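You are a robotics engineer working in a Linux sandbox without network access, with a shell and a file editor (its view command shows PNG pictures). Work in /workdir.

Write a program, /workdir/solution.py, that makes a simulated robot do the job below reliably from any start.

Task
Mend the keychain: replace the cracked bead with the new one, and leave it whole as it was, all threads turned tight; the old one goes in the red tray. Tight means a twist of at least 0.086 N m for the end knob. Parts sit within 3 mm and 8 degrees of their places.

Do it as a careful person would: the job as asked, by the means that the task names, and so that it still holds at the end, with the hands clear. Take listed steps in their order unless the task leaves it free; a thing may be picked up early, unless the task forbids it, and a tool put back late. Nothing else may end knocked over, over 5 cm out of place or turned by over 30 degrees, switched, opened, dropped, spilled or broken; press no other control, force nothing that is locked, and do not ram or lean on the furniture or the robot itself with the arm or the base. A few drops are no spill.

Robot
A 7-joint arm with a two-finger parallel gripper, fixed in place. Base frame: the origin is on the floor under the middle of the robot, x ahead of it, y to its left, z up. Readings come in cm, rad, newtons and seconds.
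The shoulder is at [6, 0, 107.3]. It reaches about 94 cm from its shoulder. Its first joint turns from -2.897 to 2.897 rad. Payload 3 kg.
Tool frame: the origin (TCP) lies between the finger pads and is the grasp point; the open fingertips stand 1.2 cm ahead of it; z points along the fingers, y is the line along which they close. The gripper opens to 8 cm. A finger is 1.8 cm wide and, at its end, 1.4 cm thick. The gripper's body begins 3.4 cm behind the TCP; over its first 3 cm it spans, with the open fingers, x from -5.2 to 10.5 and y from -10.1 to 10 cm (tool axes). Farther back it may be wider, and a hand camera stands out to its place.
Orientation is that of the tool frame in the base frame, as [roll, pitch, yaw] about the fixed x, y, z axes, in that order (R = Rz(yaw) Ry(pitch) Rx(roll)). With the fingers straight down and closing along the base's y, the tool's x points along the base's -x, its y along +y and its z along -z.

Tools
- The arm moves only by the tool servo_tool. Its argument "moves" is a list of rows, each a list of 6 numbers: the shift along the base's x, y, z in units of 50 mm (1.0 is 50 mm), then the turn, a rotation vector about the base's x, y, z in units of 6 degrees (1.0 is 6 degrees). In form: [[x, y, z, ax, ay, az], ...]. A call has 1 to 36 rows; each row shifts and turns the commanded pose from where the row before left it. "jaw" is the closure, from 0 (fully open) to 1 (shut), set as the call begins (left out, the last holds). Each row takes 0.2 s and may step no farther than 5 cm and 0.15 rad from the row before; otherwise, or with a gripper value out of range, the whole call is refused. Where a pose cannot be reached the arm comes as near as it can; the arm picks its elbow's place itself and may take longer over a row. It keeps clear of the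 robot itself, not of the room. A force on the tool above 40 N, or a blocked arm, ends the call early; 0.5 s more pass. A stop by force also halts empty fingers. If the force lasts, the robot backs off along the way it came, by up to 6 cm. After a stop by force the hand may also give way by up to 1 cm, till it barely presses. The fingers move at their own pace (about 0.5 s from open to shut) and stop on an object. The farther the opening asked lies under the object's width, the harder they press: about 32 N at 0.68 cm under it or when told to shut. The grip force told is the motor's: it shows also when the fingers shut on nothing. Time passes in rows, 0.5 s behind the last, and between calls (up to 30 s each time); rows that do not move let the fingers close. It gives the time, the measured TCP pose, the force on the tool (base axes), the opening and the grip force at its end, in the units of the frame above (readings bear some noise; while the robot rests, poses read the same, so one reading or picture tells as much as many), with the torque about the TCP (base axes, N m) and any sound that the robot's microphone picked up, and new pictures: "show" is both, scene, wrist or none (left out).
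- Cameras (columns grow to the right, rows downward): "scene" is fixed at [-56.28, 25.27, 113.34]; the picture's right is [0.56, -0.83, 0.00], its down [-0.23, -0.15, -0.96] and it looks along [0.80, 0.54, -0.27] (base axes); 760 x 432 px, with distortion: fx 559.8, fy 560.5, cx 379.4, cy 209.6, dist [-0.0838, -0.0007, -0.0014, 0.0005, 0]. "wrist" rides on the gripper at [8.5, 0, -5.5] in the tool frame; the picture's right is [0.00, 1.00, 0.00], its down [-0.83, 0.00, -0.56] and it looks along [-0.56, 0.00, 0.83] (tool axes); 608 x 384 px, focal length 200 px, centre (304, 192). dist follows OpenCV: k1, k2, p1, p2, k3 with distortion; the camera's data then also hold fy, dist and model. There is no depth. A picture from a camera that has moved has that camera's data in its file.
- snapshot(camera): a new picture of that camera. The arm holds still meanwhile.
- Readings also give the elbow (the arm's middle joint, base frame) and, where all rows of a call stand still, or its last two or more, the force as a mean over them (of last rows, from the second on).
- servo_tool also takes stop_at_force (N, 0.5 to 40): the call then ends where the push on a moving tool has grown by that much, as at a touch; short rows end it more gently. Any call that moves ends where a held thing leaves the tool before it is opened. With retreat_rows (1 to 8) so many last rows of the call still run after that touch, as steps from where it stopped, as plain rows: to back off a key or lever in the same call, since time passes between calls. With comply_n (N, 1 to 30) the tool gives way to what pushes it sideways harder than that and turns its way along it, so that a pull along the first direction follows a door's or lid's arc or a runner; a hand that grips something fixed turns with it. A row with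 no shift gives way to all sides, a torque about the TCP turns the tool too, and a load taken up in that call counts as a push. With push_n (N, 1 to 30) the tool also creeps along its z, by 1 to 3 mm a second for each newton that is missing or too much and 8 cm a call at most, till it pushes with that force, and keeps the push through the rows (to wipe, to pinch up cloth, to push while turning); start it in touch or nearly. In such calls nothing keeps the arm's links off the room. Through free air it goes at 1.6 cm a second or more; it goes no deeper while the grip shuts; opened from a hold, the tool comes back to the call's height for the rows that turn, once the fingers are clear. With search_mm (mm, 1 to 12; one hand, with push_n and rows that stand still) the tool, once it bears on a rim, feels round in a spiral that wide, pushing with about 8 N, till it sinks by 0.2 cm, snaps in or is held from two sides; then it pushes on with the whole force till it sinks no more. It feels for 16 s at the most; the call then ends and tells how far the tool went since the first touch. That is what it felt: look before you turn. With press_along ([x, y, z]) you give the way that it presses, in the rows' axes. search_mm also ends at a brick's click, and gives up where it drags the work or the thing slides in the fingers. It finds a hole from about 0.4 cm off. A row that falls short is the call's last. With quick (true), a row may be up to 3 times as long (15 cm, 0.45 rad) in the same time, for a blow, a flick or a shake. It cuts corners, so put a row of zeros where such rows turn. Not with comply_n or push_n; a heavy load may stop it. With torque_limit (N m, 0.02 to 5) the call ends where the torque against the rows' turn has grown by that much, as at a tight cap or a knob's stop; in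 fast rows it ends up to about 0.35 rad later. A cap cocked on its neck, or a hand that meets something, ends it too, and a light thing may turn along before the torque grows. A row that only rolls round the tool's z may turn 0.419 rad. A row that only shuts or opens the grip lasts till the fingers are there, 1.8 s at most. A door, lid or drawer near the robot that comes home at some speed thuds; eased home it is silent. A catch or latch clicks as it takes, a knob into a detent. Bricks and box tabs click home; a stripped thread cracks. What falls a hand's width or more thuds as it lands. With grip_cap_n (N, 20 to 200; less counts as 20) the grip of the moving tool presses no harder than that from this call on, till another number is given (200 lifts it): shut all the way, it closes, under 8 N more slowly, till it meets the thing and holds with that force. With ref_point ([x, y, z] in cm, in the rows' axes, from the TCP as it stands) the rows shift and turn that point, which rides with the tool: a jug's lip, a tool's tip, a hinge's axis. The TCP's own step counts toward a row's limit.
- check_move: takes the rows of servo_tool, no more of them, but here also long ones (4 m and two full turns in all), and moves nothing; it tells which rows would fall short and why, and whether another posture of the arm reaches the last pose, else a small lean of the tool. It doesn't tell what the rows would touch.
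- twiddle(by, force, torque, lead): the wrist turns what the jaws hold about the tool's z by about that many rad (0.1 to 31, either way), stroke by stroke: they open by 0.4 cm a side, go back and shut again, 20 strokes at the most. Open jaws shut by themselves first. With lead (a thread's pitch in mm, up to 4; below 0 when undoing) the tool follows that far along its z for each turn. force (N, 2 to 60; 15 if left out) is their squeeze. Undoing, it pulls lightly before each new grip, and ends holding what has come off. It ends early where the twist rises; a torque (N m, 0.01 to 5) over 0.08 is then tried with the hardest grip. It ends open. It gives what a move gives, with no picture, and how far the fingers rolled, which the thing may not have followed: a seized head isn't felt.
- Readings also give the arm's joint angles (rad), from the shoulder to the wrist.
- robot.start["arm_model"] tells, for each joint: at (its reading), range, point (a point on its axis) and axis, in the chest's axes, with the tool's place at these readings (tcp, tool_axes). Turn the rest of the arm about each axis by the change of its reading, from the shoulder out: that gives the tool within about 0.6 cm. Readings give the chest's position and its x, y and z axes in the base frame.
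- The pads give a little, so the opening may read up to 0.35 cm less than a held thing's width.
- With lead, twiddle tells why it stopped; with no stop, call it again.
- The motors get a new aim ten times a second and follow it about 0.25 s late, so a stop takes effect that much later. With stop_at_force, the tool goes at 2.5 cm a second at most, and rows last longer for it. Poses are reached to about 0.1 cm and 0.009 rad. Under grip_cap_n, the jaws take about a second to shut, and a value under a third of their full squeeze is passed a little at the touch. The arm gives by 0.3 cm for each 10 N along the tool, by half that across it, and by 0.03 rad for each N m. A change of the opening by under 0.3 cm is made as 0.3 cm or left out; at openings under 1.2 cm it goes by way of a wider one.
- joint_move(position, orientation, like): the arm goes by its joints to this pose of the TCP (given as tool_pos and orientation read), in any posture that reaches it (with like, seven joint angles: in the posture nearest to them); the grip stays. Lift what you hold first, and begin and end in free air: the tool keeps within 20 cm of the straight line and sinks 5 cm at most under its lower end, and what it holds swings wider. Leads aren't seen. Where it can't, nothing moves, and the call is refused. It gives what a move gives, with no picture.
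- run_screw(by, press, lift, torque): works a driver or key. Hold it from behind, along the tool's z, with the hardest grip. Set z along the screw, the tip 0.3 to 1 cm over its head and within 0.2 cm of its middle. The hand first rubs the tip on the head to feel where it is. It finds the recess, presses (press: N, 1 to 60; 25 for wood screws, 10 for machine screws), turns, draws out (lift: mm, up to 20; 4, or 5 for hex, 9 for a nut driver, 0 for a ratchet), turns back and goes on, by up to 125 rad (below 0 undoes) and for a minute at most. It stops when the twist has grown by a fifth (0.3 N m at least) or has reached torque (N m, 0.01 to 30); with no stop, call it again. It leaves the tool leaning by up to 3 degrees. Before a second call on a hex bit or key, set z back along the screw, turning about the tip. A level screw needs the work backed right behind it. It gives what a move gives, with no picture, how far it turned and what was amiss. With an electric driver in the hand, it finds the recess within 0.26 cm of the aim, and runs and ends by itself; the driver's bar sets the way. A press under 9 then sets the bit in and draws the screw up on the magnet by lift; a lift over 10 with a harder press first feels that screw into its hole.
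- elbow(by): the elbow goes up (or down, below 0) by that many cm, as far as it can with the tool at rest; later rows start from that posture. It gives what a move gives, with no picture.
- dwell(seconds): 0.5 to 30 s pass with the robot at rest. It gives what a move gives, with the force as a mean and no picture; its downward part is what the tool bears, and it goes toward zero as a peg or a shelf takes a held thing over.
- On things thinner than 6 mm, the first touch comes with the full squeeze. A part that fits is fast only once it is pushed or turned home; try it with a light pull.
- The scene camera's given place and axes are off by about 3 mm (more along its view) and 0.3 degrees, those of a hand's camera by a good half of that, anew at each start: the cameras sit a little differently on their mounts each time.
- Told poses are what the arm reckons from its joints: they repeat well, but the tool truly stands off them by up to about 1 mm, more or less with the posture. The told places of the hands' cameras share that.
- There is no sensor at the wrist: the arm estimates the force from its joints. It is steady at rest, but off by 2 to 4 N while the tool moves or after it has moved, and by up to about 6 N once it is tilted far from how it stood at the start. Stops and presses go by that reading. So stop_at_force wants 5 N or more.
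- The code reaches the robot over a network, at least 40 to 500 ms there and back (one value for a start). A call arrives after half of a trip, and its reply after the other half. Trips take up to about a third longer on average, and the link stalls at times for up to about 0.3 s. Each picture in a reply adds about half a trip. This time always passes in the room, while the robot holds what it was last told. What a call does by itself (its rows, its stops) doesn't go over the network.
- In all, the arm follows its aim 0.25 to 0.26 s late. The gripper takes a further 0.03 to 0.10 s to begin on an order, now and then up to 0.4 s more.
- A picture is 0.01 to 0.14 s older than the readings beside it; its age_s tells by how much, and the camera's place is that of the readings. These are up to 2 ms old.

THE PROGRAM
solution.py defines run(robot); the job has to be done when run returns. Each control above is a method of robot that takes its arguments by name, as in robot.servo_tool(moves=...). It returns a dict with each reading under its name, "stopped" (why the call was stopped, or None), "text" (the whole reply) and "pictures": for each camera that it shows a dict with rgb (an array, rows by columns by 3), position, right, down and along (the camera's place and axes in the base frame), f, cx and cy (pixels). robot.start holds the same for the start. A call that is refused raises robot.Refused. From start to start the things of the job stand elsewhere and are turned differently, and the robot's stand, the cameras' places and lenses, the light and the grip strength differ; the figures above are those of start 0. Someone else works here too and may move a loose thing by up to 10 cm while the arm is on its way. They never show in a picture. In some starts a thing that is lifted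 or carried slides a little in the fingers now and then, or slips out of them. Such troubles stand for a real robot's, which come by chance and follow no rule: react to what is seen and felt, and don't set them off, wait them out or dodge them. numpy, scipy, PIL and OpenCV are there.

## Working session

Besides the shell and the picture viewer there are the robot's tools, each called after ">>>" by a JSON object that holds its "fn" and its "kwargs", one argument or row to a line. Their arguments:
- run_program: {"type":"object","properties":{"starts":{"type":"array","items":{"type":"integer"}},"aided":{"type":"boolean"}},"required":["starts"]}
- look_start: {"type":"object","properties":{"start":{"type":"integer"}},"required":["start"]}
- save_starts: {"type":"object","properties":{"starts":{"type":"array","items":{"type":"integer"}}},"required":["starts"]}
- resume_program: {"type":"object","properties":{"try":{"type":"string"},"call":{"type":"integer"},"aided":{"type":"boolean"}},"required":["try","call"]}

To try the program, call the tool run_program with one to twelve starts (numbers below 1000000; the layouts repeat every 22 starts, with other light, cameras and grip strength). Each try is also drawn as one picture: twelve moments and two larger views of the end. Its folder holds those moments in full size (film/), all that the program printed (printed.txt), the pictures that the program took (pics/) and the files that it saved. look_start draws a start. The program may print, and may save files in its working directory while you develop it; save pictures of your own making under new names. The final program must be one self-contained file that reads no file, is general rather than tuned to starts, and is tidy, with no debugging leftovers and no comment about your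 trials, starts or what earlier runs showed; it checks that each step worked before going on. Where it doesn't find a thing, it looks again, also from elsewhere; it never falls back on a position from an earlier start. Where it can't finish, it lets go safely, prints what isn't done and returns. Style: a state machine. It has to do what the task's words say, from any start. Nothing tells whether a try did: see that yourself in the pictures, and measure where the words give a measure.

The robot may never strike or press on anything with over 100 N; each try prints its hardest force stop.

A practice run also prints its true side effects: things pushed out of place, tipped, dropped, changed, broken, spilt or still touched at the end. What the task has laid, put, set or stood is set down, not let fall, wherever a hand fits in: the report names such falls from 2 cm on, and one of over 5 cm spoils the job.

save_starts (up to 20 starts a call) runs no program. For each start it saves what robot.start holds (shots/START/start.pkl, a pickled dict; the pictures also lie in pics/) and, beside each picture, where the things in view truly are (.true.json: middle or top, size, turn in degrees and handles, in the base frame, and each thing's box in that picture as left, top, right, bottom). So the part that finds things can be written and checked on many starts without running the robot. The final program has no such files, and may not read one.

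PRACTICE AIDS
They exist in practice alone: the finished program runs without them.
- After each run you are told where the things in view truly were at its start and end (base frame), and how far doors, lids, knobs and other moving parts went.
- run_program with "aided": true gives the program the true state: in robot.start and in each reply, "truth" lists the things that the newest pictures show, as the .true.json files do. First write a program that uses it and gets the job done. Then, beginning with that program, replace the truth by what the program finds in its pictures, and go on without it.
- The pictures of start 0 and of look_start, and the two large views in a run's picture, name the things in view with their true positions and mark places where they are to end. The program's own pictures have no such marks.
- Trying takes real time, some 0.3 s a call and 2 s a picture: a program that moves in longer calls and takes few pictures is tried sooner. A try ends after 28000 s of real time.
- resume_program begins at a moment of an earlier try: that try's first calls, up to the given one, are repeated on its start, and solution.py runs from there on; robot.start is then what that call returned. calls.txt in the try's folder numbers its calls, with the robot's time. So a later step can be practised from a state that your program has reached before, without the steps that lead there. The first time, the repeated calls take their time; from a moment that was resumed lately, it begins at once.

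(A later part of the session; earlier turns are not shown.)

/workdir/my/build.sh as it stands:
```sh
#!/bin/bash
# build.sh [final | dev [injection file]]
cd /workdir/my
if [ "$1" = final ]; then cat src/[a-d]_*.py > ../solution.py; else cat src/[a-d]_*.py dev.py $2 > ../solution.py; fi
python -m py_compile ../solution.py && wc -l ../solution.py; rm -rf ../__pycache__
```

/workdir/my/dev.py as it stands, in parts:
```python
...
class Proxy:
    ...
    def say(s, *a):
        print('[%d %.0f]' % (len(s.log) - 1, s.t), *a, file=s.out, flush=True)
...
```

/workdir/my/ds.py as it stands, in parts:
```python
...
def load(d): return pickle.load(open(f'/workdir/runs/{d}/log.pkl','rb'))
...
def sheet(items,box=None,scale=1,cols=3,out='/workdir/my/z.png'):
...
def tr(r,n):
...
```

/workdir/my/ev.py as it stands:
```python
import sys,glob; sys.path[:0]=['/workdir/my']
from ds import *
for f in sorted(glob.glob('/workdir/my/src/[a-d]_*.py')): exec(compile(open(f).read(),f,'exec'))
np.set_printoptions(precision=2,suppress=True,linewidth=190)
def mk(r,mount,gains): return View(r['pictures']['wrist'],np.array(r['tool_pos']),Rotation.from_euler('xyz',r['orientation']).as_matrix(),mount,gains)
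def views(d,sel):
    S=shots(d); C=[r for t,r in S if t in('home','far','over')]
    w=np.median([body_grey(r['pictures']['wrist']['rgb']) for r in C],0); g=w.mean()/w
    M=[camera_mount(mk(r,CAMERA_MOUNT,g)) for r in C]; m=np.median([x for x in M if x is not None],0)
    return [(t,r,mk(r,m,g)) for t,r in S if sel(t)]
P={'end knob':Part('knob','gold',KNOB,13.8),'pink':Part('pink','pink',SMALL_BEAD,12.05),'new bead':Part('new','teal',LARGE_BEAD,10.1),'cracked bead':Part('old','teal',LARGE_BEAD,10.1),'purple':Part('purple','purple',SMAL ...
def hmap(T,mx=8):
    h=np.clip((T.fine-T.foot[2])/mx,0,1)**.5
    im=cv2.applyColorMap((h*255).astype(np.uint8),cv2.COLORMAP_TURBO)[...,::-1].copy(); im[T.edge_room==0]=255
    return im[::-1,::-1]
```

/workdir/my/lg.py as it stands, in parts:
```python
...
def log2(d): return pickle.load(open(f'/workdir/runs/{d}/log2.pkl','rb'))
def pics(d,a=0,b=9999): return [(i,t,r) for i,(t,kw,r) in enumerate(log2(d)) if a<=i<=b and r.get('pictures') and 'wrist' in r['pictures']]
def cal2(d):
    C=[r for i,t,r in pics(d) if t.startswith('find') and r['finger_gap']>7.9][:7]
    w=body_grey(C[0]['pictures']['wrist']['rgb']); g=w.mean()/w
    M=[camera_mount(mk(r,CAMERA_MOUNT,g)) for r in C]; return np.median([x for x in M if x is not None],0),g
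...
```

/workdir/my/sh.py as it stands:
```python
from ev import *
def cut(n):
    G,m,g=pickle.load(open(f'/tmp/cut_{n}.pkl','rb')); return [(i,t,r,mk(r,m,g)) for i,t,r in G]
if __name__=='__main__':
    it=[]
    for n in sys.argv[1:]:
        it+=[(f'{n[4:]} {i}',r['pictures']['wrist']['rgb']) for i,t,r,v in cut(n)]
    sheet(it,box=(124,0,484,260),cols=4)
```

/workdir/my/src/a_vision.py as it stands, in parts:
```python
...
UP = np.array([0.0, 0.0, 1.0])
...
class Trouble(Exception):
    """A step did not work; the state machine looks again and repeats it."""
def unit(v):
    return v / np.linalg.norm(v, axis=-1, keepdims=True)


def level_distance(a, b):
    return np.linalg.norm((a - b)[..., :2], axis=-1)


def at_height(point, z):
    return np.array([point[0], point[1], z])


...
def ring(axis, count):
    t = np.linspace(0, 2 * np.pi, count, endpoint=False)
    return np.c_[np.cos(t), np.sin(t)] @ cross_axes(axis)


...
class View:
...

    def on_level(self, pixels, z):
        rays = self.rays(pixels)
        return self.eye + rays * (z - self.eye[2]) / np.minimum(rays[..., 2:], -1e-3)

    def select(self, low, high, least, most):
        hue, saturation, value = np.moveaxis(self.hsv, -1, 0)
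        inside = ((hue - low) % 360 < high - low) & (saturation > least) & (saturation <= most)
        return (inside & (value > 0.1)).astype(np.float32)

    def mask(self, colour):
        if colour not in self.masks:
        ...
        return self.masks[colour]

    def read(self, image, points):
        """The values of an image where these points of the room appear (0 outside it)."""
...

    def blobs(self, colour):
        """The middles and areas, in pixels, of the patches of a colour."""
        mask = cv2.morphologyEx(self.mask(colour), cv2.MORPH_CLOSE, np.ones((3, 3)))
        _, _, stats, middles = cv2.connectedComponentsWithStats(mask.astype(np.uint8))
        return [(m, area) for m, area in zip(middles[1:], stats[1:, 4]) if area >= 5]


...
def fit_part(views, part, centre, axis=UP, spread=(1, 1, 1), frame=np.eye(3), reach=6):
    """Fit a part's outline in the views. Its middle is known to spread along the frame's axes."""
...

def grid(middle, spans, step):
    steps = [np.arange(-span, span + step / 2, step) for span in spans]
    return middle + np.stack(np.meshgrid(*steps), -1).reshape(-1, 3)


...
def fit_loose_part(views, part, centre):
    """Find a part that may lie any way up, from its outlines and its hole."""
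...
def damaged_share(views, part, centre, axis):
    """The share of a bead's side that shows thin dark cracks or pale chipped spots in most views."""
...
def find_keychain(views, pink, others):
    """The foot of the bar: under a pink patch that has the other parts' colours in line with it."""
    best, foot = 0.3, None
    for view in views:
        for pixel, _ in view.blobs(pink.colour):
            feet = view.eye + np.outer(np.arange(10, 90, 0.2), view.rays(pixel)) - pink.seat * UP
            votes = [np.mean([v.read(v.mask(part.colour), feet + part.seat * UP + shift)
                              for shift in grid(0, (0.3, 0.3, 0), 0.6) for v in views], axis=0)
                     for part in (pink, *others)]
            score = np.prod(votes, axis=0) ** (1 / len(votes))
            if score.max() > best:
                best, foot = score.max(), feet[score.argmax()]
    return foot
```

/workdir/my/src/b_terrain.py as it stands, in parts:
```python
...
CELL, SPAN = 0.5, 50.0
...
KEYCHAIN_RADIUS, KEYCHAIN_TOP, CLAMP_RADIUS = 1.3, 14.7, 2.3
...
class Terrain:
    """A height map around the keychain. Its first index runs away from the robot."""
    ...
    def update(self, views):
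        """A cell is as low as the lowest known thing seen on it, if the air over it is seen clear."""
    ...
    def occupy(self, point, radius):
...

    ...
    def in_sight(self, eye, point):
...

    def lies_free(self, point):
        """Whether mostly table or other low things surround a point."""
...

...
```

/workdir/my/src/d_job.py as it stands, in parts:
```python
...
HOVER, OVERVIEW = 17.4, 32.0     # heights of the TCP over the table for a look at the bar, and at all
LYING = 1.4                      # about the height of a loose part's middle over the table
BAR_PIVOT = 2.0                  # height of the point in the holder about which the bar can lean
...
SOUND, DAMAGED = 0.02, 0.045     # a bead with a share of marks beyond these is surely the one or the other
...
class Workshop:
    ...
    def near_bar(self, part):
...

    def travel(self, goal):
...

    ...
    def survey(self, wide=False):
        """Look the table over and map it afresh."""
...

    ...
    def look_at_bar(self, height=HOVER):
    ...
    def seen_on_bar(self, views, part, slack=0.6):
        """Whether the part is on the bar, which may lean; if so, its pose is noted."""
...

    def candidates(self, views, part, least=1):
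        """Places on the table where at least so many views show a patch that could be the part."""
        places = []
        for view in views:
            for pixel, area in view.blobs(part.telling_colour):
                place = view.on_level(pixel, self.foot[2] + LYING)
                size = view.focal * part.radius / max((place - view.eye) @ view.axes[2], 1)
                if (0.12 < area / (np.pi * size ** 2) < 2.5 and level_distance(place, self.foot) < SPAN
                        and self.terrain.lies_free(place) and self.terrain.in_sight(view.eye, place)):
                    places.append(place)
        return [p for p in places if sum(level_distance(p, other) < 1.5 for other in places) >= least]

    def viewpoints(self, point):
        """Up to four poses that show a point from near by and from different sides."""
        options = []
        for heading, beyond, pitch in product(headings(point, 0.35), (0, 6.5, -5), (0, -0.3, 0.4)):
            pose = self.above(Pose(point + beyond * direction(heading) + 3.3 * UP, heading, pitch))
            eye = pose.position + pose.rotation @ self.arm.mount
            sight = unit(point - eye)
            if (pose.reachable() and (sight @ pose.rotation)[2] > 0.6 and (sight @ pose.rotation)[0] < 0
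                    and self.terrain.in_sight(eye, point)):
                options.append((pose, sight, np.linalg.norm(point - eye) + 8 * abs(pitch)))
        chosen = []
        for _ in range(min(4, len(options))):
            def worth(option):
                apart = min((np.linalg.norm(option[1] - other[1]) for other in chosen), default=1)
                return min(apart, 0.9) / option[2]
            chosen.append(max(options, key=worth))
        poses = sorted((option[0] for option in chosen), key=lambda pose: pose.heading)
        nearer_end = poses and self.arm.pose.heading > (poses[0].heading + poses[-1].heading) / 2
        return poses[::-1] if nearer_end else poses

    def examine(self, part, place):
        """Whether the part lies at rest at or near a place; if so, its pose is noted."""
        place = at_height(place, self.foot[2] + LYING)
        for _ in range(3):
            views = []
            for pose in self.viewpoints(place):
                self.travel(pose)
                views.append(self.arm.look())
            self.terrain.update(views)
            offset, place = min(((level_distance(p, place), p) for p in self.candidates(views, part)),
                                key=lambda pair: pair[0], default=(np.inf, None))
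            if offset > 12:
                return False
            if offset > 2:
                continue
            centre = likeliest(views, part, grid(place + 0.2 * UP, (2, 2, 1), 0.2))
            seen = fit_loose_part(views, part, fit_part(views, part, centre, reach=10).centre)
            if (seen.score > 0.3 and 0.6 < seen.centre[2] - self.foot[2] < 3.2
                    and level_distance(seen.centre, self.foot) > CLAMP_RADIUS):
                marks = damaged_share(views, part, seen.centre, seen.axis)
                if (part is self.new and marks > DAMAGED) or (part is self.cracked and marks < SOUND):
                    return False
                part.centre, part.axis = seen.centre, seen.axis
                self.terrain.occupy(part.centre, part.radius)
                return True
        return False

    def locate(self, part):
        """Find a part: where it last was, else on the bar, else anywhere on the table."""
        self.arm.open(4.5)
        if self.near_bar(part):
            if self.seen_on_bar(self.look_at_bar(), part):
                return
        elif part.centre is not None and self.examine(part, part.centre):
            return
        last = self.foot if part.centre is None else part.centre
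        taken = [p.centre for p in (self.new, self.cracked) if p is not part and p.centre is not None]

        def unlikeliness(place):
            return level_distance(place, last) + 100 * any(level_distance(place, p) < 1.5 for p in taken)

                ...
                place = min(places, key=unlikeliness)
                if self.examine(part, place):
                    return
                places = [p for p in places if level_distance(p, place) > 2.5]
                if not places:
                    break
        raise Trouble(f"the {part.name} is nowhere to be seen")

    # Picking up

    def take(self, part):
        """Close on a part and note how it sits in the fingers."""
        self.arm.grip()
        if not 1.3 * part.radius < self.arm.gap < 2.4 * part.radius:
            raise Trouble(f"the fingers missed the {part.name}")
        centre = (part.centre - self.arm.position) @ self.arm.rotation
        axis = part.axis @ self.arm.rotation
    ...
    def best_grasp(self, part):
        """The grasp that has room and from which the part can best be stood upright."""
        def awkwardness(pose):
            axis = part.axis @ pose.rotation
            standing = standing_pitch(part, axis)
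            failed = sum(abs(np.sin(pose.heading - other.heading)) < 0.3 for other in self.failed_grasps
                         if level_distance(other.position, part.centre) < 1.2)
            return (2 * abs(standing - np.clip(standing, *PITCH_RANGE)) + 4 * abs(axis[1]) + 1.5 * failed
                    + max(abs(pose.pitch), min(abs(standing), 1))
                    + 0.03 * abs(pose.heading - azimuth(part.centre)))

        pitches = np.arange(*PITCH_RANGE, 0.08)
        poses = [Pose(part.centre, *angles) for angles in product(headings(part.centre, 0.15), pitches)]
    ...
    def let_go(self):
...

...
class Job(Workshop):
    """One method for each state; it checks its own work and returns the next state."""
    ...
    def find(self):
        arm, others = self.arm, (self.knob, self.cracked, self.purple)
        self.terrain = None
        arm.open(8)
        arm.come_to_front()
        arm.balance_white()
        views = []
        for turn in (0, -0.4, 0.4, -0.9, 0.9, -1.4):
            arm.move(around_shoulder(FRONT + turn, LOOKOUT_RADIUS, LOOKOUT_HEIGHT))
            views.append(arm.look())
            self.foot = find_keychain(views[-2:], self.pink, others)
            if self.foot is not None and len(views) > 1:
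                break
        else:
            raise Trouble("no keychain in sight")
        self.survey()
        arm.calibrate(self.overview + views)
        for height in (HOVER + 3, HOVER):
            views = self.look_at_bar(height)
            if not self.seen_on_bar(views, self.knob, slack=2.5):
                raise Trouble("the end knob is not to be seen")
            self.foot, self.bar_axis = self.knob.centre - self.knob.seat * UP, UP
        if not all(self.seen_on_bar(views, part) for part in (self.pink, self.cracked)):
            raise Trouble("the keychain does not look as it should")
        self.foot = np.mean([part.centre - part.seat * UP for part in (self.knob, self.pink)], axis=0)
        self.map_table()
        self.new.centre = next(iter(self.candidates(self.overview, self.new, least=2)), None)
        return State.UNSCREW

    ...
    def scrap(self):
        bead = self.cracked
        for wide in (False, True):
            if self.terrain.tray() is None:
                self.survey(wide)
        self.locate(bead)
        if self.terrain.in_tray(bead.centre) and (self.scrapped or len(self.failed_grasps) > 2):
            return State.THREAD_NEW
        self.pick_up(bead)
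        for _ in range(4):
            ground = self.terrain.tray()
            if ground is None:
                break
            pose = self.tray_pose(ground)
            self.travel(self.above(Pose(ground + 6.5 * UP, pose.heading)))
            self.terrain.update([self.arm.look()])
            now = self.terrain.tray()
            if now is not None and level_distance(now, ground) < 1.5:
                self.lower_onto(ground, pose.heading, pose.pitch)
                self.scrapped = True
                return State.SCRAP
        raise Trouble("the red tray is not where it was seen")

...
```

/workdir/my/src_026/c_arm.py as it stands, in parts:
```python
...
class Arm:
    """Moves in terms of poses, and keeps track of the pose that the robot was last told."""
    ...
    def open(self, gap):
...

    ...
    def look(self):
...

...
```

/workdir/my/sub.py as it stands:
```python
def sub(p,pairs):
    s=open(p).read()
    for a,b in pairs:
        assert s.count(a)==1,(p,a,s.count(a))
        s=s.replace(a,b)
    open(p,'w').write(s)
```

View /workdir/my/z.png

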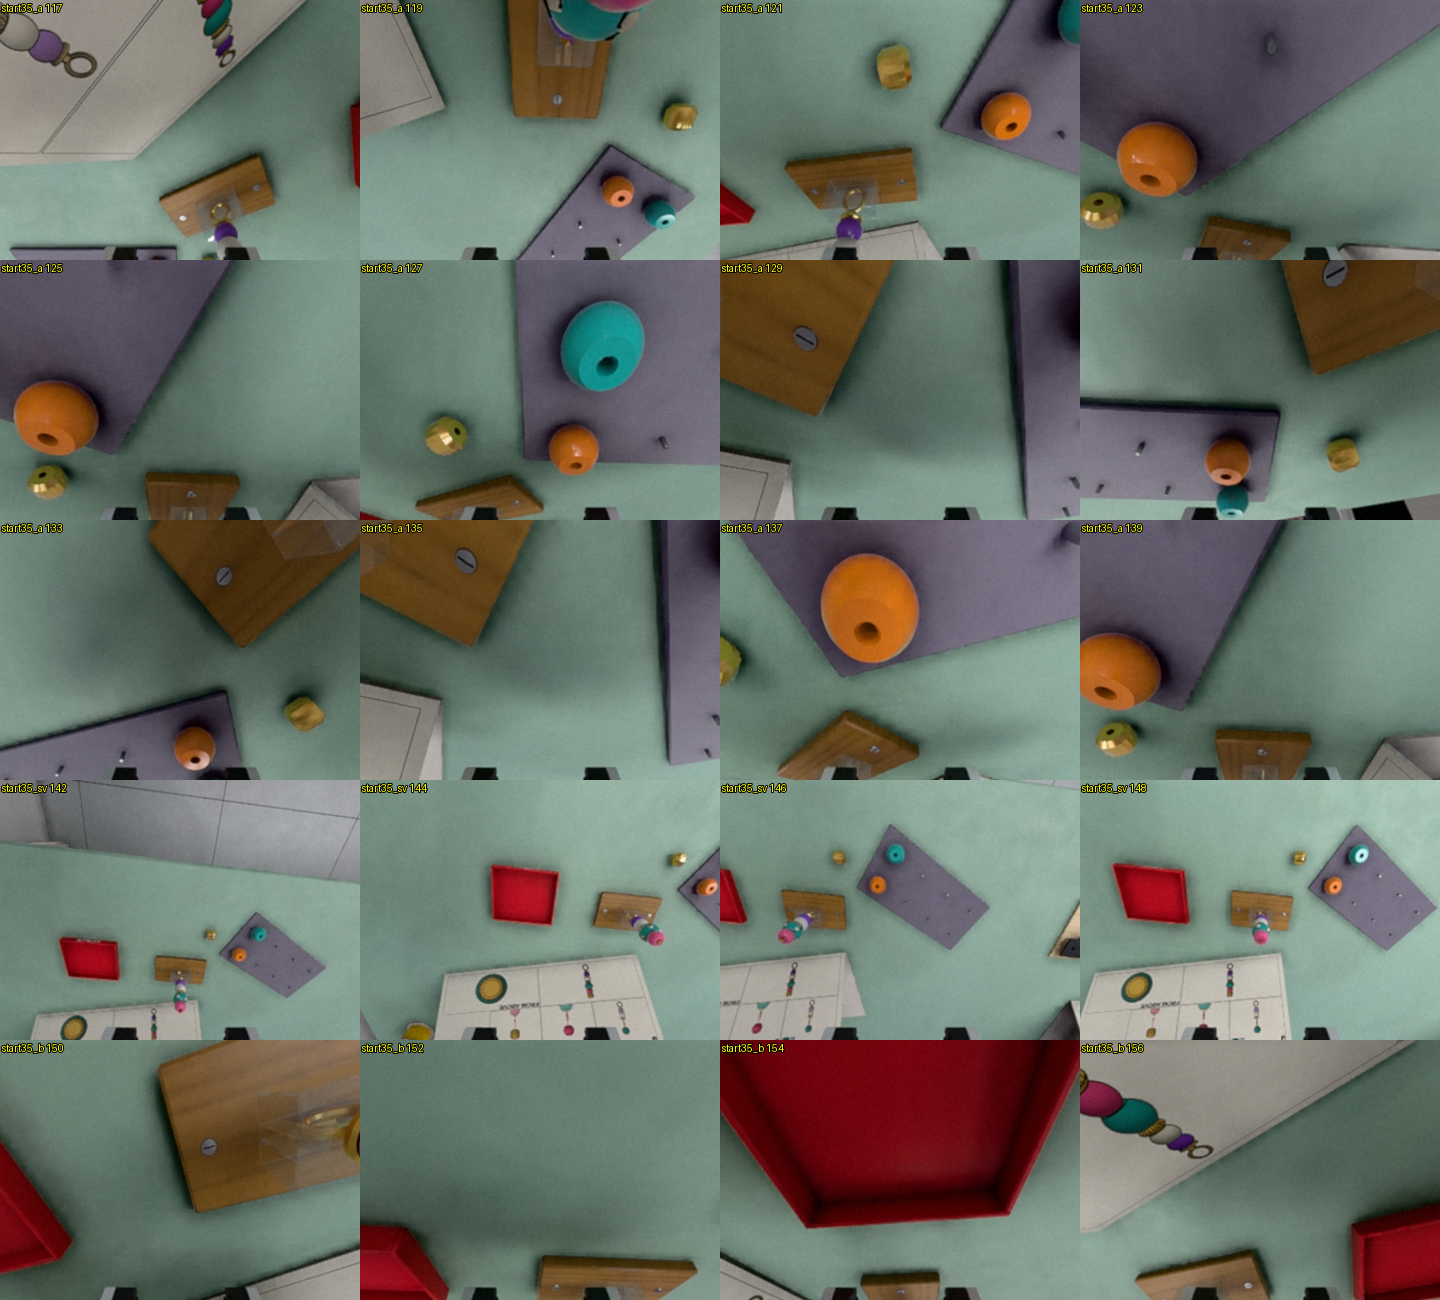

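```bash
cd /workdir/my; cat > t26.py <<'EOF'
from sh import *
it=[]
S=cut('027_start35_a')+cut('027_start35_sv')+cut('027_start35_b')+cut('026_start15_k2')
for i,t,r,v in S:
    if i in (119,121,131,148,144,150,152,156,786,790,784,780):
        im=r['pictures']['wrist']['rgb'].copy(); im[v.mask('brass')>0]=(255,0,255); it.append((i,im))
        w=v.hsv[(v.select(20,39,.45,1)>0)]
        print(i,'wood hue',np.percentile(w[:,0],[10,50,90]),'sat',np.percentile(w[:,1],[10,50,90]))
sheet(it,box=(124,0,484,260),cols=3,scale=1.3)
EOF
python t26.py
```

```text
119 wood hue [31.76 34.61 36.28] sat [0.63 0.72 0.8 ]
121 wood hue [28.74 34.6  36.48] sat [0.59 0.76 0.91]
131 wood hue [31.22 33.89 35.53] sat [0.49 0.78 0.83]
144 wood hue [27.1  33.06 35.27] sat [0.47 0.52 0.69]
148 wood hue [27.47 34.22 36.37] sat [0.53 0.61 0.73]
150 wood hue [32.2  34.15 36.32] sat [0.48 0.62 0.77]
152 wood hue [25.68 32.51 35.82] sat [0.52 0.63 0.89]
156 wood hue [26.85 32.35 36.25] sat [0.46 0.51 0.83]
780 wood hue [30.21 35.65 37.35] sat [0.55 0.67 0.81]
784 wood hue [33.98 35.85 37.36] sat [0.51 0.68 0.78]
786 wood hue [33.97 36.58 37.93] sat [0.6  0.87 0.93]
790 wood hue [26.87 34.19 36.5 ] sat [0.53 0.65 0.93]
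```

View /workdir/my/z.png

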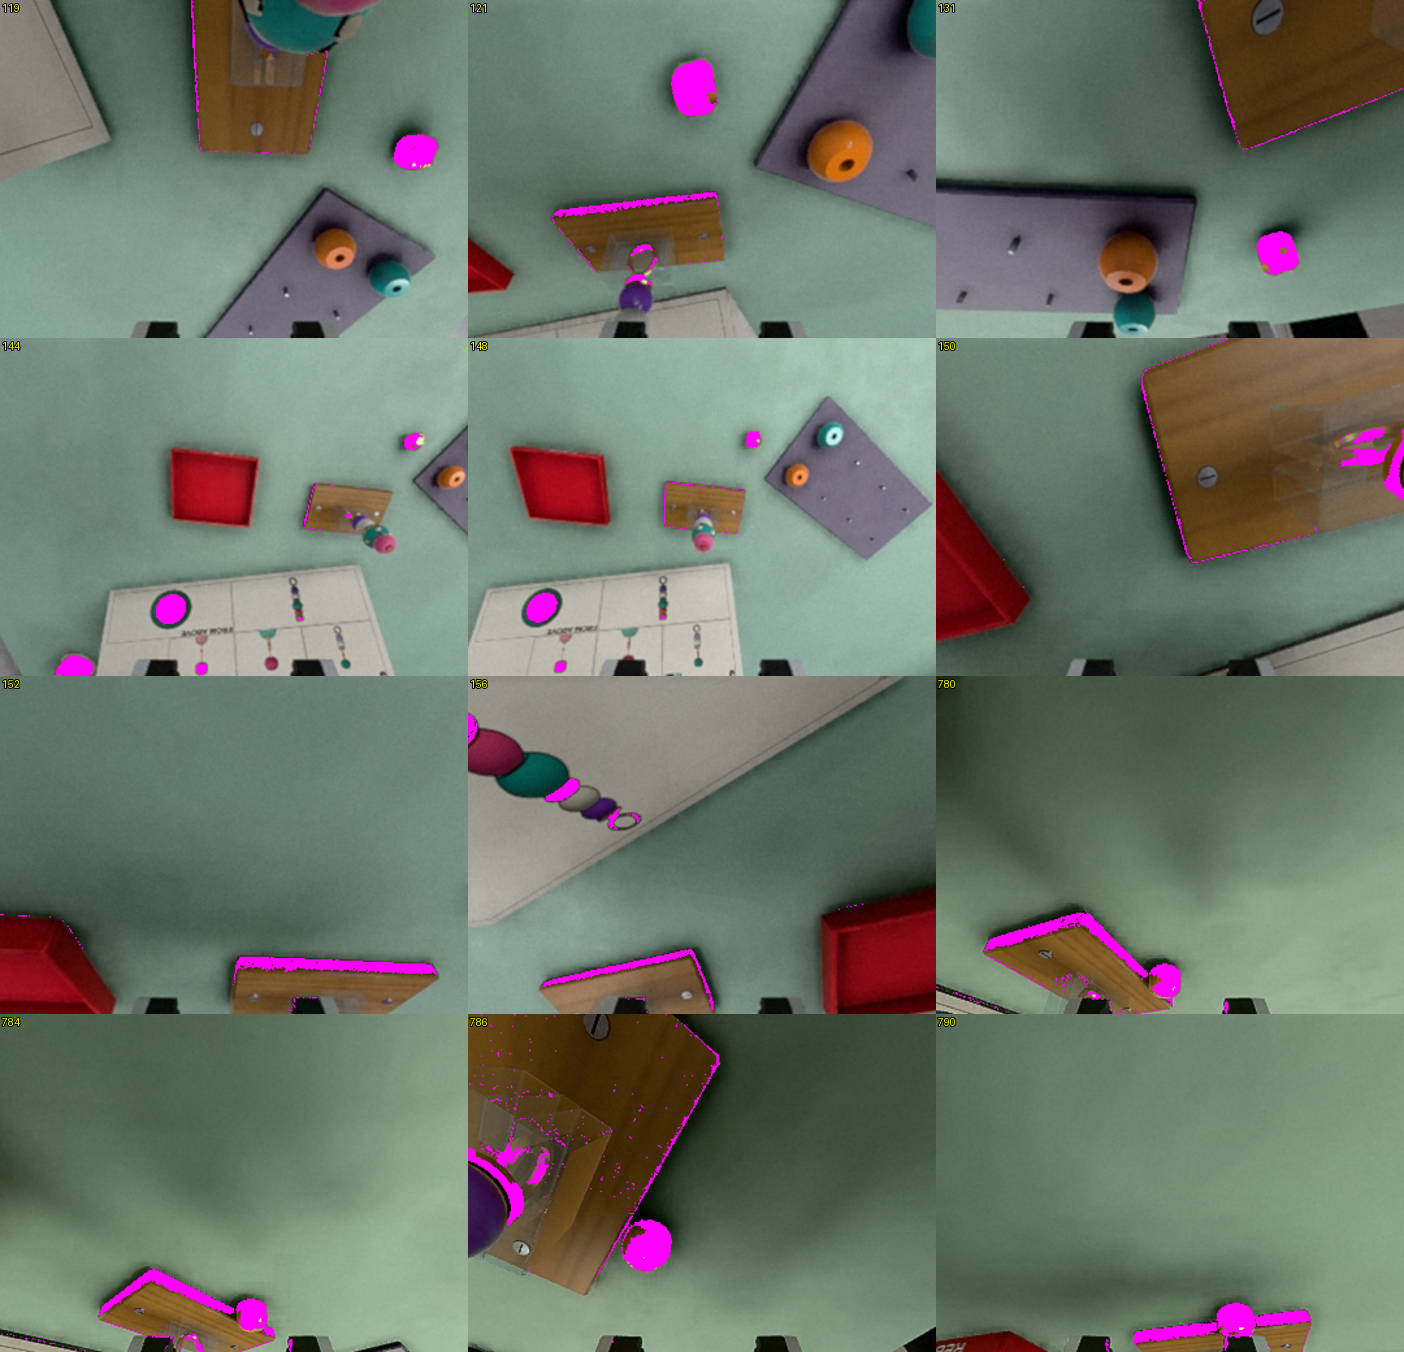

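```bash
cd /workdir/my; python - <<'EOF'
from sub import sub
sub('src/a_vision.py',[
('''def grid(middle, spans, step):''','''def roundness(view, part, places):
    """How well the part's colour fills its outline at each place, less how far it spills over."""
    sights = unit(places - view.eye)
    sides = unit(np.cross(sights, view.axes[1]))
    circles = part.radius * ring(UP, 12)[:, :2] @ np.stack([sides, np.cross(sights, sides)], axis=1)
    core, rim, around = (view.read(view.mask(part.telling_colour), places[:, None] + share * circles).mean(1)
                         for share in (0.35, 0.7, 1.6))
    return (core + rim) / 2 - around


def grid(middle, spans, step):'''),
])
sub('src/d_job.py',[
('''        """Places on the table where at least so many views show a patch that could be the part."""
        places = []
        for view in views:
            for pixel, area in view.blobs(part.telling_colour):
                place = view.on_level(pixel, self.foot[2] + LYING)
                size = view.focal * part.radius / max((place - view.eye) @ view.axes[2], 1)
                if (0.12 < area / (np.pi * size ** 2) < 2.5 and level_distance(place, self.foot) < SPAN
                        and self.terrain.lies_free(place) and self.terrain.in_sight(view.eye, place)):
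                    places.append(place)
        return [p for p in places if sum(level_distance(p, other) < 1.5 for other in places) >= least]
''','''        """Places on the table where at least so many views show the part's colour, size and shape."""
        places = (self.terrain.points + np.multiply.outer(LYING, UP)[:, None, None]).reshape(-1, 200 + 1, 3)
        places = places[sum(view.read(view.mask(part.telling_colour), places) for view in views) > least - 0.5]
        if len(views) < least or not len(places):
            return []
        scores = np.sort([roundness(view, part, places) for view in views], axis=0)
        found = []
        for k in np.argsort(-scores.mean(0)):
            place = places[k]
            if (scores[-least, k] > ROUND and all(level_distance(place, other) > 2 for other in found)
                    and level_distance(place, self.foot) > CLAMP_RADIUS and self.terrain.lies_free(place)):
                found.append(place); DEBUG.append(scores[:, k])
        return found
'''),
('LYING = 1.4                      # about the height of a loose part\'s middle over the table','LYING = (1.0, 1.6, 2.2)          # heights of a loose part\'s middle over the table\nROUND = 0.3\nDEBUG = []'),
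])
EOF
cat > t27.py <<'EOF'
from sh import *
import lg
class FR: start={'finger_gap':8,'tool_pos':[0,0,0],'orientation':[0,0,0]}
d=sys.argv[1]; L=lg.log2(d); lg.log2=lambda d_:L
m,g=lg.cal2(d); PIC=lg.pics(d)
bar=[tr(r,'keychain bar') for i,t,r in PIC if tr(r,'keychain bar')][0]
J=Job(FR); J.foot=at_height(bar['centre'],74.0)
G=[];cur=[]
for i,t,r in PIC+[(1e9,'',None)]:
    k=t.split('/')[-2] if '/' in t else ''
    if cur and (k!=cur[-1][3] or i-cur[-1][0]>3 or len(cur)==4):
        if len(cur)==4: G.append(cur)
        cur=[]
    if k in('examine','views_from_above'): cur.append((i,t,r,k))
out=[]
for c in G:
    V=[mk(r,m,g) for i,t,r,k in c]
    if J.terrain is None: J.terrain=Terrain(J.foot,V[-1]); J.terrain.update(V)
    for p,names in ((J.knob,['end knob']),(J.pink,['pink']),(J.new,['new bead','cracked bead'])):
        T=[np.array(x['centre']) for n in names for i,t,r,k in c for x in [tr(r,n)] if x and x['centre'][2]<77.5]
        DEBUG.clear(); C=J.candidates(V,p,1)
        for pl,sc in zip(C,DEBUG):
            e=min([np.linalg.norm(pl-t) for t in T],default=9)
            out.append((d[4:],c[0][0],c[0][3][:4],p.colour,e,pl-J.foot,sc))
pickle.dump(out,open(f'/tmp/cand_{d}.pkl','wb'))
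EOF
for d in 025_start0 025_start3 025_start7 026_start15 026_start29 026_start33 026_start35 027_start35; do python t27.py $d; done
cat > t28.py <<'EOF'
from ev import *
O=[o for f in sorted(glob.glob('/tmp/cand_*.pkl')) for o in pickle.load(open(f,'rb'))]
for col in('gold','pink','teal'):
  for k in('exam','view'):
    Tr=[o for o in O if o[3]==col and o[2]==k and o[4]<1.5 and (k=='view' or o[6][0]>0.1)]; F=[o for o in O if o[3]==col and o[2]==k and o[4]>=1.5]
    print(col,k,len(Tr),len(F))
    if Tr: print('  true 2nd best',np.sort([o[6][-2] for o in Tr])[:6],'3rd',np.sort([o[6][-3] for o in Tr])[:6],'err',np.sort([o[4] for o in Tr])[-3:])
    for o in sorted(F,key=lambda o:-o[6][-2])[:6]: print('  false',o[0],o[1],'%.1f'%o[4],o[5],o[6])
EOF
python t28.py
```

```text
gold exam 44 3188
  true 2nd best [0.63 0.64 0.73 0.73 0.77 0.84] 3rd [0.16 0.59 0.62 0.65 0.69 0.72] err [0.62 0.63 1.08]
  false start15 780 45.0 [-46.26  -5.59   2.2 ] [-0.    0.    0.79  0.8 ]
  false start0 184 2.4 [ 5.91 -7.18  1.6 ] [0.   0.   0.79 0.79]
  false start35 580 37.8 [-37.07  29.7    2.2 ] [0.   0.   0.79 0.93]
  false start35 580 35.9 [-35.84  28.05   2.2 ] [0.   0.   0.76 0.83]
  false start15 1077 37.2 [-47.31  -4.65   2.2 ] [0.   0.   0.73 0.91]
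  false start15 751 3.1 [ 1.31 -5.44  2.2 ] [0.   0.   0.7  0.74]
gold view 10 125
  true 2nd best [0.73 0.77 0.78 0.79 0.82 0.89] 3rd [0.64 0.64 0.64 0.64 0.68 0.69] err [0.3  0.35 0.41]
  false start29 301 2.4 [-9.96 -1.06  2.2 ] [-0.04 -0.04  0.54  0.92]
  false start15 1003 49.4 [-47.15   1.37   2.2 ] [0.   0.43 0.49 0.57]
  false start15 13 9.0 [-47.15   1.37   2.2 ] [0.   0.47 0.48 0.57]
  false start15 793 46.1 [-47.12   0.87   2.2 ] [0.   0.41 0.44 0.65]
  false start35 13 9.0 [55.44 -7.26  2.2 ] [0.   0.01 0.42 0.55]
  false start35 13 9.0 [55.83 -7.57  2.2 ] [0.   0.1  0.42 0.45]
pink exam 35 331
  true 2nd best [0.89 0.93 0.94 0.95 0.96 0.96] 3rd [0.87 0.88 0.89 0.9  0.92 0.92] err [0.44 0.44 0.45]
  false start33 165 2.3 [12.06 -0.98  1.6 ] [0.   0.   0.84 0.91]
  false start33 211 2.2 [10.26  0.02  1.6 ] [0.   0.68 0.78 0.89]
  false start33 468 2.3 [-1.88 12.67  2.2 ] [-0.17 -0.15  0.75  0.81]
  false start29 317 2.4 [11.4  -6.87  2.2 ] [-0.08  0.    0.74  0.76]
  false start33 228 2.3 [9.84 1.77 1.6 ] [0.   0.   0.72 0.79]
  false start35 458 2.5 [ -0.99 -11.47   2.2 ] [0.   0.3  0.6  0.78]
pink view 6 62
  true 2nd best [0.87 0.89 0.95 0.97 0.98 0.98] 3rd [0.83 0.87 0.88 0.93 0.94 0.96] err [0.23 0.23 0.24]
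  false start29 301 2.6 [ 7.46 -8.1   2.2 ] [-0.06  0.    0.69  0.88]
  false start29 633 2.6 [24.27  4.86  2.2 ] [-0.01  0.52  0.66  0.68]
  false start0 12 9.0 [-0.5   8.99  2.2 ] [0.   0.   0.   0.86]
  false start0 12 9.0 [6.24 4.86 1.  ] [0.  0.  0.  0.8]
  false start0 12 9.0 [-5.71  3.69  2.2 ] [0.   0.   0.   0.76]
  false start0 12 9.0 [-0.22  3.99  1.  ] [0.   0.   0.   0.44]
teal exam 81 1370
  true 2nd best [0.75 0.83 0.83 0.84 0.85 0.86] 3rd [0.41 0.5  0.59 0.61 0.62 0.66] err [0.72 1.   1.03]
  false start35 335 2.6 [-19.88   3.35   1.  ] [0.   0.   0.92 0.95]
  false start0 116 1.7 [-12.59  -7.72   1.  ] [-0.08  0.    0.88  0.95]
  false start35 220 2.0 [-19.17   3.42   1.  ] [0.   0.71 0.83 0.84]
  false start35 301 2.2 [-19.49   3.03   1.  ] [0.   0.17 0.83 0.95]
  false start35 238 2.0 [-19.17   3.42   1.  ] [0.   0.44 0.82 0.84]
  false start35 335 2.8 [-15.06   1.34   2.2 ] [0.   0.   0.77 0.94]
teal view 23 103
  true 2nd best [0.74 0.78 0.81 0.86 0.87 0.9 ] 3rd [0.64 0.7  0.71 0.72 0.75 0.76] err [0.73 0.73 0.73]
  false start29 301 1.8 [18.72 -3.46  1.  ] [-0.16 -0.14  0.58  0.71]
  false start29 301 2.4 [15.31 -5.15  2.2 ] [-0.08 -0.02  0.36  0.52]
  false start29 301 2.0 [21.61 -1.3   1.  ] [-0.08 -0.08  0.3   0.42]
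  false start29 301 10.6 [18.99  9.58  2.2 ] [-0.09 -0.07  0.26  0.34]
  false start15 13 1.9 [-15.64  -6.88   2.2 ] [-0.06  0.15  0.26  0.67]
  false start29 12 1.6 [-14.76   4.18   2.2 ] [0.13 0.2  0.24 0.4 ]
```

```bash
cd /workdir/my; cat > t28.py <<'EOF'
from ev import *
O=[o for f in sorted(glob.glob('/tmp/cand_*.pkl')) for o in pickle.load(open(f,'rb'))]
for col in('gold','pink','teal'):
  for k in('exam','view'):
    F=[o for o in O if o[3]==col and o[2]==k and o[4]>=3.5 and np.linalg.norm(o[5])<35]
    print(col,k,len(F))
    for o in sorted(F,key=lambda o:-o[6][-2])[:8]: print('  false',o[0],o[1],'%.1f'%o[4],o[5],o[6])
EOF
python t28.py
```

```text
gold exam 2035
  false start15 206 21.1 [-14.17  -6.3    1.6 ] [0.   0.   0.58 0.66]
  false start15 206 15.8 [-8.79 -4.    2.2 ] [0.   0.   0.58 0.62]
  false start15 206 24.1 [-17.11  -7.47   1.  ] [0.   0.   0.57 0.57]
  false start33 165 5.5 [ 5.44 -3.69  1.  ] [0.   0.42 0.57 0.59]
  false start15 751 4.0 [ 1.61 -1.91  2.2 ] [-0.17  0.06  0.56  0.67]
  false start15 206 16.7 [-6.74  4.13  2.2 ] [0.   0.   0.55 0.83]
  false start7 215 6.7 [ 6.1  -1.66  1.  ] [0.   0.32 0.49 0.52]
  false start7 190 9.8 [6.41 1.86 1.  ] [0.   0.   0.48 0.53]
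gold view 93
  false start15 793 4.7 [ 3.22 -3.83  2.2 ] [0.08 0.1  0.26 0.32]
  false start29 301 18.7 [6.38 2.36 2.2 ] [-0.    0.15  0.24  0.72]
  false start15 13 9.0 [ 4.72 -3.74  1.  ] [0.14 0.17 0.22 0.34]
  false start15 793 6.6 [ 5.19 -3.22  1.  ] [0.12 0.13 0.21 0.32]
  false start15 1003 3.8 [ 5.19 -3.22  1.  ] [0.08 0.15 0.19 0.34]
  false start15 1003 6.8 [-4.82 -3.27  1.  ] [0.06 0.17 0.19 0.35]
  false start29 309 9.1 [-3.66  2.8   2.2 ] [0.06 0.1  0.18 0.7 ]
  false start29 301 6.2 [-6.63  2.13  2.2 ] [0.   0.02 0.18 0.5 ]
pink exam 151
  false start33 165 4.5 [12.14 -3.1   2.2 ] [0.   0.   0.53 0.71]
  false start0 167 5.0 [-6.3   5.16  1.6 ] [0.   0.   0.36 0.4 ]
  false start15 231 4.5 [-5.68 -5.83  2.2 ] [-0.03  0.    0.32  0.49]
  false start33 211 4.3 [ 8.53 -1.1   2.2 ] [-0.04  0.    0.27  0.75]
  false start15 206 4.2 [-6.21 -5.36  2.2 ] [0.   0.   0.25 0.38]
  false start33 228 4.4 [8.04 2.77 2.2 ] [0.   0.   0.13 0.71]
  false start33 335 4.0 [8.06 2.06 1.6 ] [0.   0.   0.08 0.51]
  false start0 394 9.0 [-12.51   8.81   2.2 ] [0.   0.   0.08 0.42]
pink view 56
  false start0 12 9.0 [-0.5   8.99  2.2 ] [0.   0.   0.   0.86]
  false start0 12 9.0 [6.24 4.86 1.  ] [0.  0.  0.  0.8]
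  false start0 12 9.0 [-5.71  3.69  2.2 ] [0.   0.   0.   0.76]
  false start0 12 9.0 [-0.22  3.99  1.  ] [0.   0.   0.   0.44]
  false start0 12 9.0 [-1.11 10.95  1.  ] [0.   0.   0.   0.34]
  false start0 269 9.0 [-0.56  9.98  1.6 ] [0.   0.   0.   0.99]
  false start0 269 9.0 [-6.24  4.16  2.2 ] [0.   0.   0.   0.93]
  false start0 269 9.0 [6.71 5.38 1.  ] [0.   0.   0.   0.93]
teal exam 734
  false start15 1011 3.7 [23.24 -3.71  1.  ] [0.   0.01 0.74 0.78]
  false start35 436 5.5 [ 18.33 -16.29   1.  ] [0.   0.   0.5  0.53]
  false start35 253 4.2 [-14.21   0.     2.2 ] [0.   0.   0.46 0.47]
  false start35 353 4.2 [-14.21   0.     2.2 ] [0.   0.   0.45 0.45]
  false start15 639 3.8 [23.19 -2.71  1.  ] [0.   0.   0.44 0.51]
  false start35 202 4.0 [-20.09   5.46   1.  ] [-0.18  0.    0.43  0.92]
  false start15 809 29.7 [11.14 24.66  1.  ] [0.   0.   0.42 0.52]
  false start0 184 5.3 [24.96  1.4   1.  ] [0.   0.   0.42 0.53]
teal view 75
  false start29 301 10.6 [18.99  9.58  2.2 ] [-0.09 -0.07  0.26  0.34]
  false start0 12 12.7 [-4.16  2.77  2.2 ] [0.   0.   0.   0.82]
  false start0 12 19.7 [4.8  3.77 1.  ] [0.   0.   0.   0.77]
  false start0 12 17.9 [-0.36  6.49  2.2 ] [0.   0.   0.   0.75]
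  false start0 12 15.4 [-0.17  3.    1.6 ] [-0.01  0.    0.    0.53]
  false start0 12 19.8 [0.02 8.51 1.  ] [0.   0.   0.   0.45]
  false start0 12 11.6 [-6.16  2.66  1.  ] [0.   0.   0.   0.33]
  false start0 269 21.9 [-0.42  7.49  1.  ] [0.   0.   0.   0.92]
```

```bash
cd /workdir/my; python - <<'EOF'
from sub import sub
s=open('src/d_job.py').read()
a=s.index('    def candidates(self'); b=s.index('    def viewpoints(self')
s=s[:a]+'''    def candidates(self, views, part):
        """Places on the table where two or more views show the part's colour, size and shape."""
        if len(views) < 2:
            return []
        places = np.vstack([self.terrain.points + height * UP for height in LYING])
        places = places[sum(view.read(view.mask(part.telling_colour), places) for view in views) > 1.5]
        if not len(places):
            return []
        scores, found = np.sort([roundness(view, part, places) for view in views], axis=0), []
        for k in np.argsort(-scores.mean(0)):
            if (scores[-2, k] > 0.58 and all(level_distance(places[k], other) > 3 for other in found)
                    and level_distance(places[k], self.foot) > CLAMP_RADIUS
                    and self.terrain.lies_free(places[k])):
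                found.append(places[k])
        return found

'''+s[b:]
a=s.index('    def examine(self'); b=s.index('    # Picking up')
s=s[:a]+'''    def examine(self, part, place):
        """Whether the part lies at rest at or near a place; if so, its pose is noted."""
        for _ in range(3):
            views = []
            for pose in self.viewpoints(at_height(place, self.foot[2] + 1.4)):
                self.travel(pose)
                views.append(self.arm.look())
            self.terrain.update(views)
            offset, place = min(((level_distance(p, place), p) for p in self.candidates(views, part)),
                                key=lambda pair: pair[0], default=(np.inf, None))
            if offset > 12:
                return False
            if offset > 2:
                continue
            seen = fit_loose_part(views, part, fit_part(views, part, place, reach=10).centre)
            if seen.score > 0.3 and 0.6 < seen.centre[2] - self.foot[2] < 3.2:
                marks = damaged_share(views, part, seen.centre, seen.axis)
                if (part is self.new and marks > DAMAGED) or (part is self.cracked and marks < SOUND):
                    return False
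                part.centre, part.axis = seen.centre, seen.axis
                self.terrain.occupy(part.centre, part.radius)
                return True
        return False

    def failures_at(self, place):
        return [grasp for grasp in self.failed_grasps if level_distance(grasp.position, place) < 1.2]

    def locate(self, part):
        """Find a part: where it last was, else on the bar, else anywhere on the table."""
        self.arm.open(4.5)
        if self.near_bar(part):
            if self.seen_on_bar(self.look_at_bar(), part):
                return
        elif part.centre is not None and len(self.failures_at(part.centre)) < 3:
            if self.examine(part, part.centre):
                return
        last = self.foot if part.centre is None else part.centre
        taken = [p.centre for p in (self.new, self.cracked) if p is not part and p.centre is not None]

        def unlikeliness(place):
            return (level_distance(place, last) + 10 * len(self.failures_at(place))
                    + 100 * any(level_distance(place, other) < 1.5 for other in taken))

        for wide in (False, True):
            self.survey(wide)
            places = sorted(self.candidates(self.overview, part), key=unlikeliness)
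            if any(self.examine(part, place) for place in places[:4]):
                return
        raise Trouble(f"the {part.name} is nowhere to be seen")

'''+s[b:]
open('src/d_job.py','w').write(s)
sub('src/d_job.py',[('\nROUND = 0.3\nDEBUG = []',''),
('''            failed = sum(abs(np.sin(pose.heading - other.heading)) < 0.3 for other in self.failed_grasps
                         if level_distance(other.position, part.centre) < 1.2)
''','''            failed = sum(abs(np.sin(pose.heading - other.heading)) < 0.3 for other in failures)
'''),
('''        """The grasp that has room and from which the part can best be stood upright."""
''','''        """The grasp that has room and from which the part can best be stood upright."""
        failures = self.failures_at(part.centre)

'''),
('self.candidates(self.overview, self.new, least=2)','self.candidates(self.overview, self.new)'),
('(self.scrapped or len(self.failed_grasps) > 2)','(self.scrapped or len(self.failures_at(bead.centre)) > 2)'),
])
sub('src/a_vision.py',[('''    def on_level(self, pixels, z):
        rays = self.rays(pixels)
        return self.eye + rays * (z - self.eye[2]) / np.minimum(rays[..., 2:], -1e-3)

''',''),
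('''        """The middles and areas, in pixels, of the patches of a colour."""''','''        """The middles, in pixels, of the patches of a colour."""'''),
('''        return [(m, area) for m, area in zip(middles[1:], stats[1:, 4]) if area >= 5]''','''        return middles[1:][stats[1:, 4] >= 5]'''),
('for pixel, _ in view.blobs','for pixel in view.blobs'),
])
EOF
cat > t27.py <<'EOF'
from sh import *
import lg,time
class FR: start={'finger_gap':8,'tool_pos':[0,0,0],'orientation':[0,0,0]}
d=sys.argv[1]; L=lg.log2(d); lg.log2=lambda d_:L
m,g=lg.cal2(d); PIC=lg.pics(d)
bar=[tr(r,'keychain bar') for i,t,r in PIC if tr(r,'keychain bar')][0]
J=Job(FR); J.foot=at_height(bar['centre'],74.0)
G=[];cur=[]
for i,t,r in PIC+[(1e9,'',None)]:
    k=t.split('/')[-2] if '/' in t else ''
    if cur and (k!=cur[-1][3] or i-cur[-1][0]>3 or len(cur)==4):
        if len(cur)==4: G.append(cur)
        cur=[]
    if k in('examine','views_from_above'): cur.append((i,t,r,k))
n=0;tt=0;errs=[]
for c in G:
    V=[mk(r,m,g) for i,t,r,k in c]
    if J.terrain is None: J.terrain=Terrain(J.foot,V[-1]); J.terrain.update(V)
    for p,names in ((J.knob,['end knob']),(J.pink,['pink']),(J.new,['new bead','cracked bead'])):
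        T=[np.array(x['centre']) for n_ in names for i,t,r,k in c for x in [tr(r,n_)] if x and x['centre'][2]<77.5]
        t0=time.time(); C=J.candidates(V,p); tt=max(tt,time.time()-t0)
        for pl in C:
            e=min([np.linalg.norm(pl-t) for t in T],default=9)
            if e>2: print(d,c[0][0],c[0][3],p.colour,'false %.1f'%e,pl-J.foot)
        for t in {tuple(t) for t in T}:
            t=np.array(t); near=max(level_distance(np.array(r['tool_pos']),t) for i,_,r,k in c)<7.5
            if c[0][3]!='examine' or near:
                n+=1; e=min([np.linalg.norm(pl-t) for pl in C],default=9)
                if e>1.5: print(d,c[0][0],c[0][3],p.colour,'MISSED',t-J.foot,e)
                elif near:
                    pl=min(C,key=lambda q:np.linalg.norm(q-t)); s=fit_loose_part(V,p,fit_part(V,p,pl,reach=10).centre); errs.append((np.linalg.norm(s.centre-t),s.score))
print(d,n,'time',round(tt,2),'max err, min score',np.max(errs,0)[0].round(2),np.min(errs,0)[1].round(2))
EOF
for d in 025_start0 025_start3 025_start7 026_start15 026_start29 026_start33 026_start35 027_start33; do python t27.py $d; done
```

```text
025_start0 116 examine teal false 2.8 [-13.62  -7.27   1.  ]
025_start0 11 time 0.03 max err, min score 0.14 0.5
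025_start3 6 time 0.03 max err, min score 0.21 0.41
025_start7 14 time 0.03 max err, min score 0.14 0.36
026_start15 206 examine gold false 16.4 [-6.71  3.63  2.2 ]
026_start15 206 examine gold false 21.1 [-14.17  -6.3    1.6 ]
026_start15 206 examine gold false 15.8 [-8.79 -4.    2.2 ]
026_start15 329 examine gold false 54.7 [-47.76  -5.68   2.2 ]
026_start15 607 examine gold false 53.3 [-46.29  -5.09   2.2 ]
026_start15 607 examine gold false 49.3 [-42.27  -5.37   2.2 ]
026_start15 719 examine teal false 2.4 [21.69 -2.79  1.  ]
026_start15 751 examine gold false 45.8 [-46.98  -1.63   2.2 ]
026_start15 751 examine gold false 40.3 [-41.46  -1.82   2.2 ]
026_start15 780 examine gold false 45.0 [-46.26  -5.59   2.2 ]
026_start15 1011 examine teal false 3.2 [22.72 -3.24  1.  ]
026_start15 1077 examine gold false 37.2 [-47.31  -4.65   2.2 ]
026_start15 32 time 0.04 max err, min score 0.17 0.64
026_start29 397 examine pink MISSED [ 9.1 -7.5  0.8] 9
026_start29 50 time 0.03 max err, min score 0.47 0.43
026_start33 165 examine pink false 3.9 [12.12 -2.39  2.2 ]
026_start33 211 examine pink false 3.4 [ 9.21 -0.37  2.2 ]
026_start33 14 time 0.03 max err, min score 0.14 0.8
026_start35 436 examine teal false 3.4 [ 16.46 -15.41   1.  ]
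026_start35 580 examine gold false 37.8 [-37.07  29.7    2.2 ]
026_start35 580 examine gold false 35.0 [-35.07  27.41   2.2 ]
026_start35 23 time 0.04 max err, min score 0.27 0.54
027_start33 7 time 0.03 max err, min score 0.15 0.43
```

```bash
cd /workdir/my; cat > inj_fall.py <<'EOF'
ATTEMPTS = 30
SEED = 1
def inject(px, job):
    rng = np.random.default_rng(int(abs(px.start['tool_pos'][0]) * 100) + SEED); left = {job.knob: 3, job.pink: 2, job.new: 2, job.cracked: 1}
    f = Arm.servo
    def servo(self, rows, **o):
        h = job.hold
        if h and not o and len(rows) >= 8 and left[h.part] and self.gap > 1.2 and rng.random() < 0.6 and 'travel' in [x.name for x in traceback.extract_stack()]:
            left[h.part] -= 1; k = int(rng.integers(1, len(rows) - 3)); f(self, rows[:k])
            px.say('INJECT fall', h.part.name, self.position - job.foot)
            f(self, rows[k:k + 4], jaw=0.5); job.let_go(); raise Trouble('injected')
        return f(self, rows, **o)
    Arm.servo = servo
EOF
./build.sh dev inj_fall.py
```

```text
1487 ../solution.py
```

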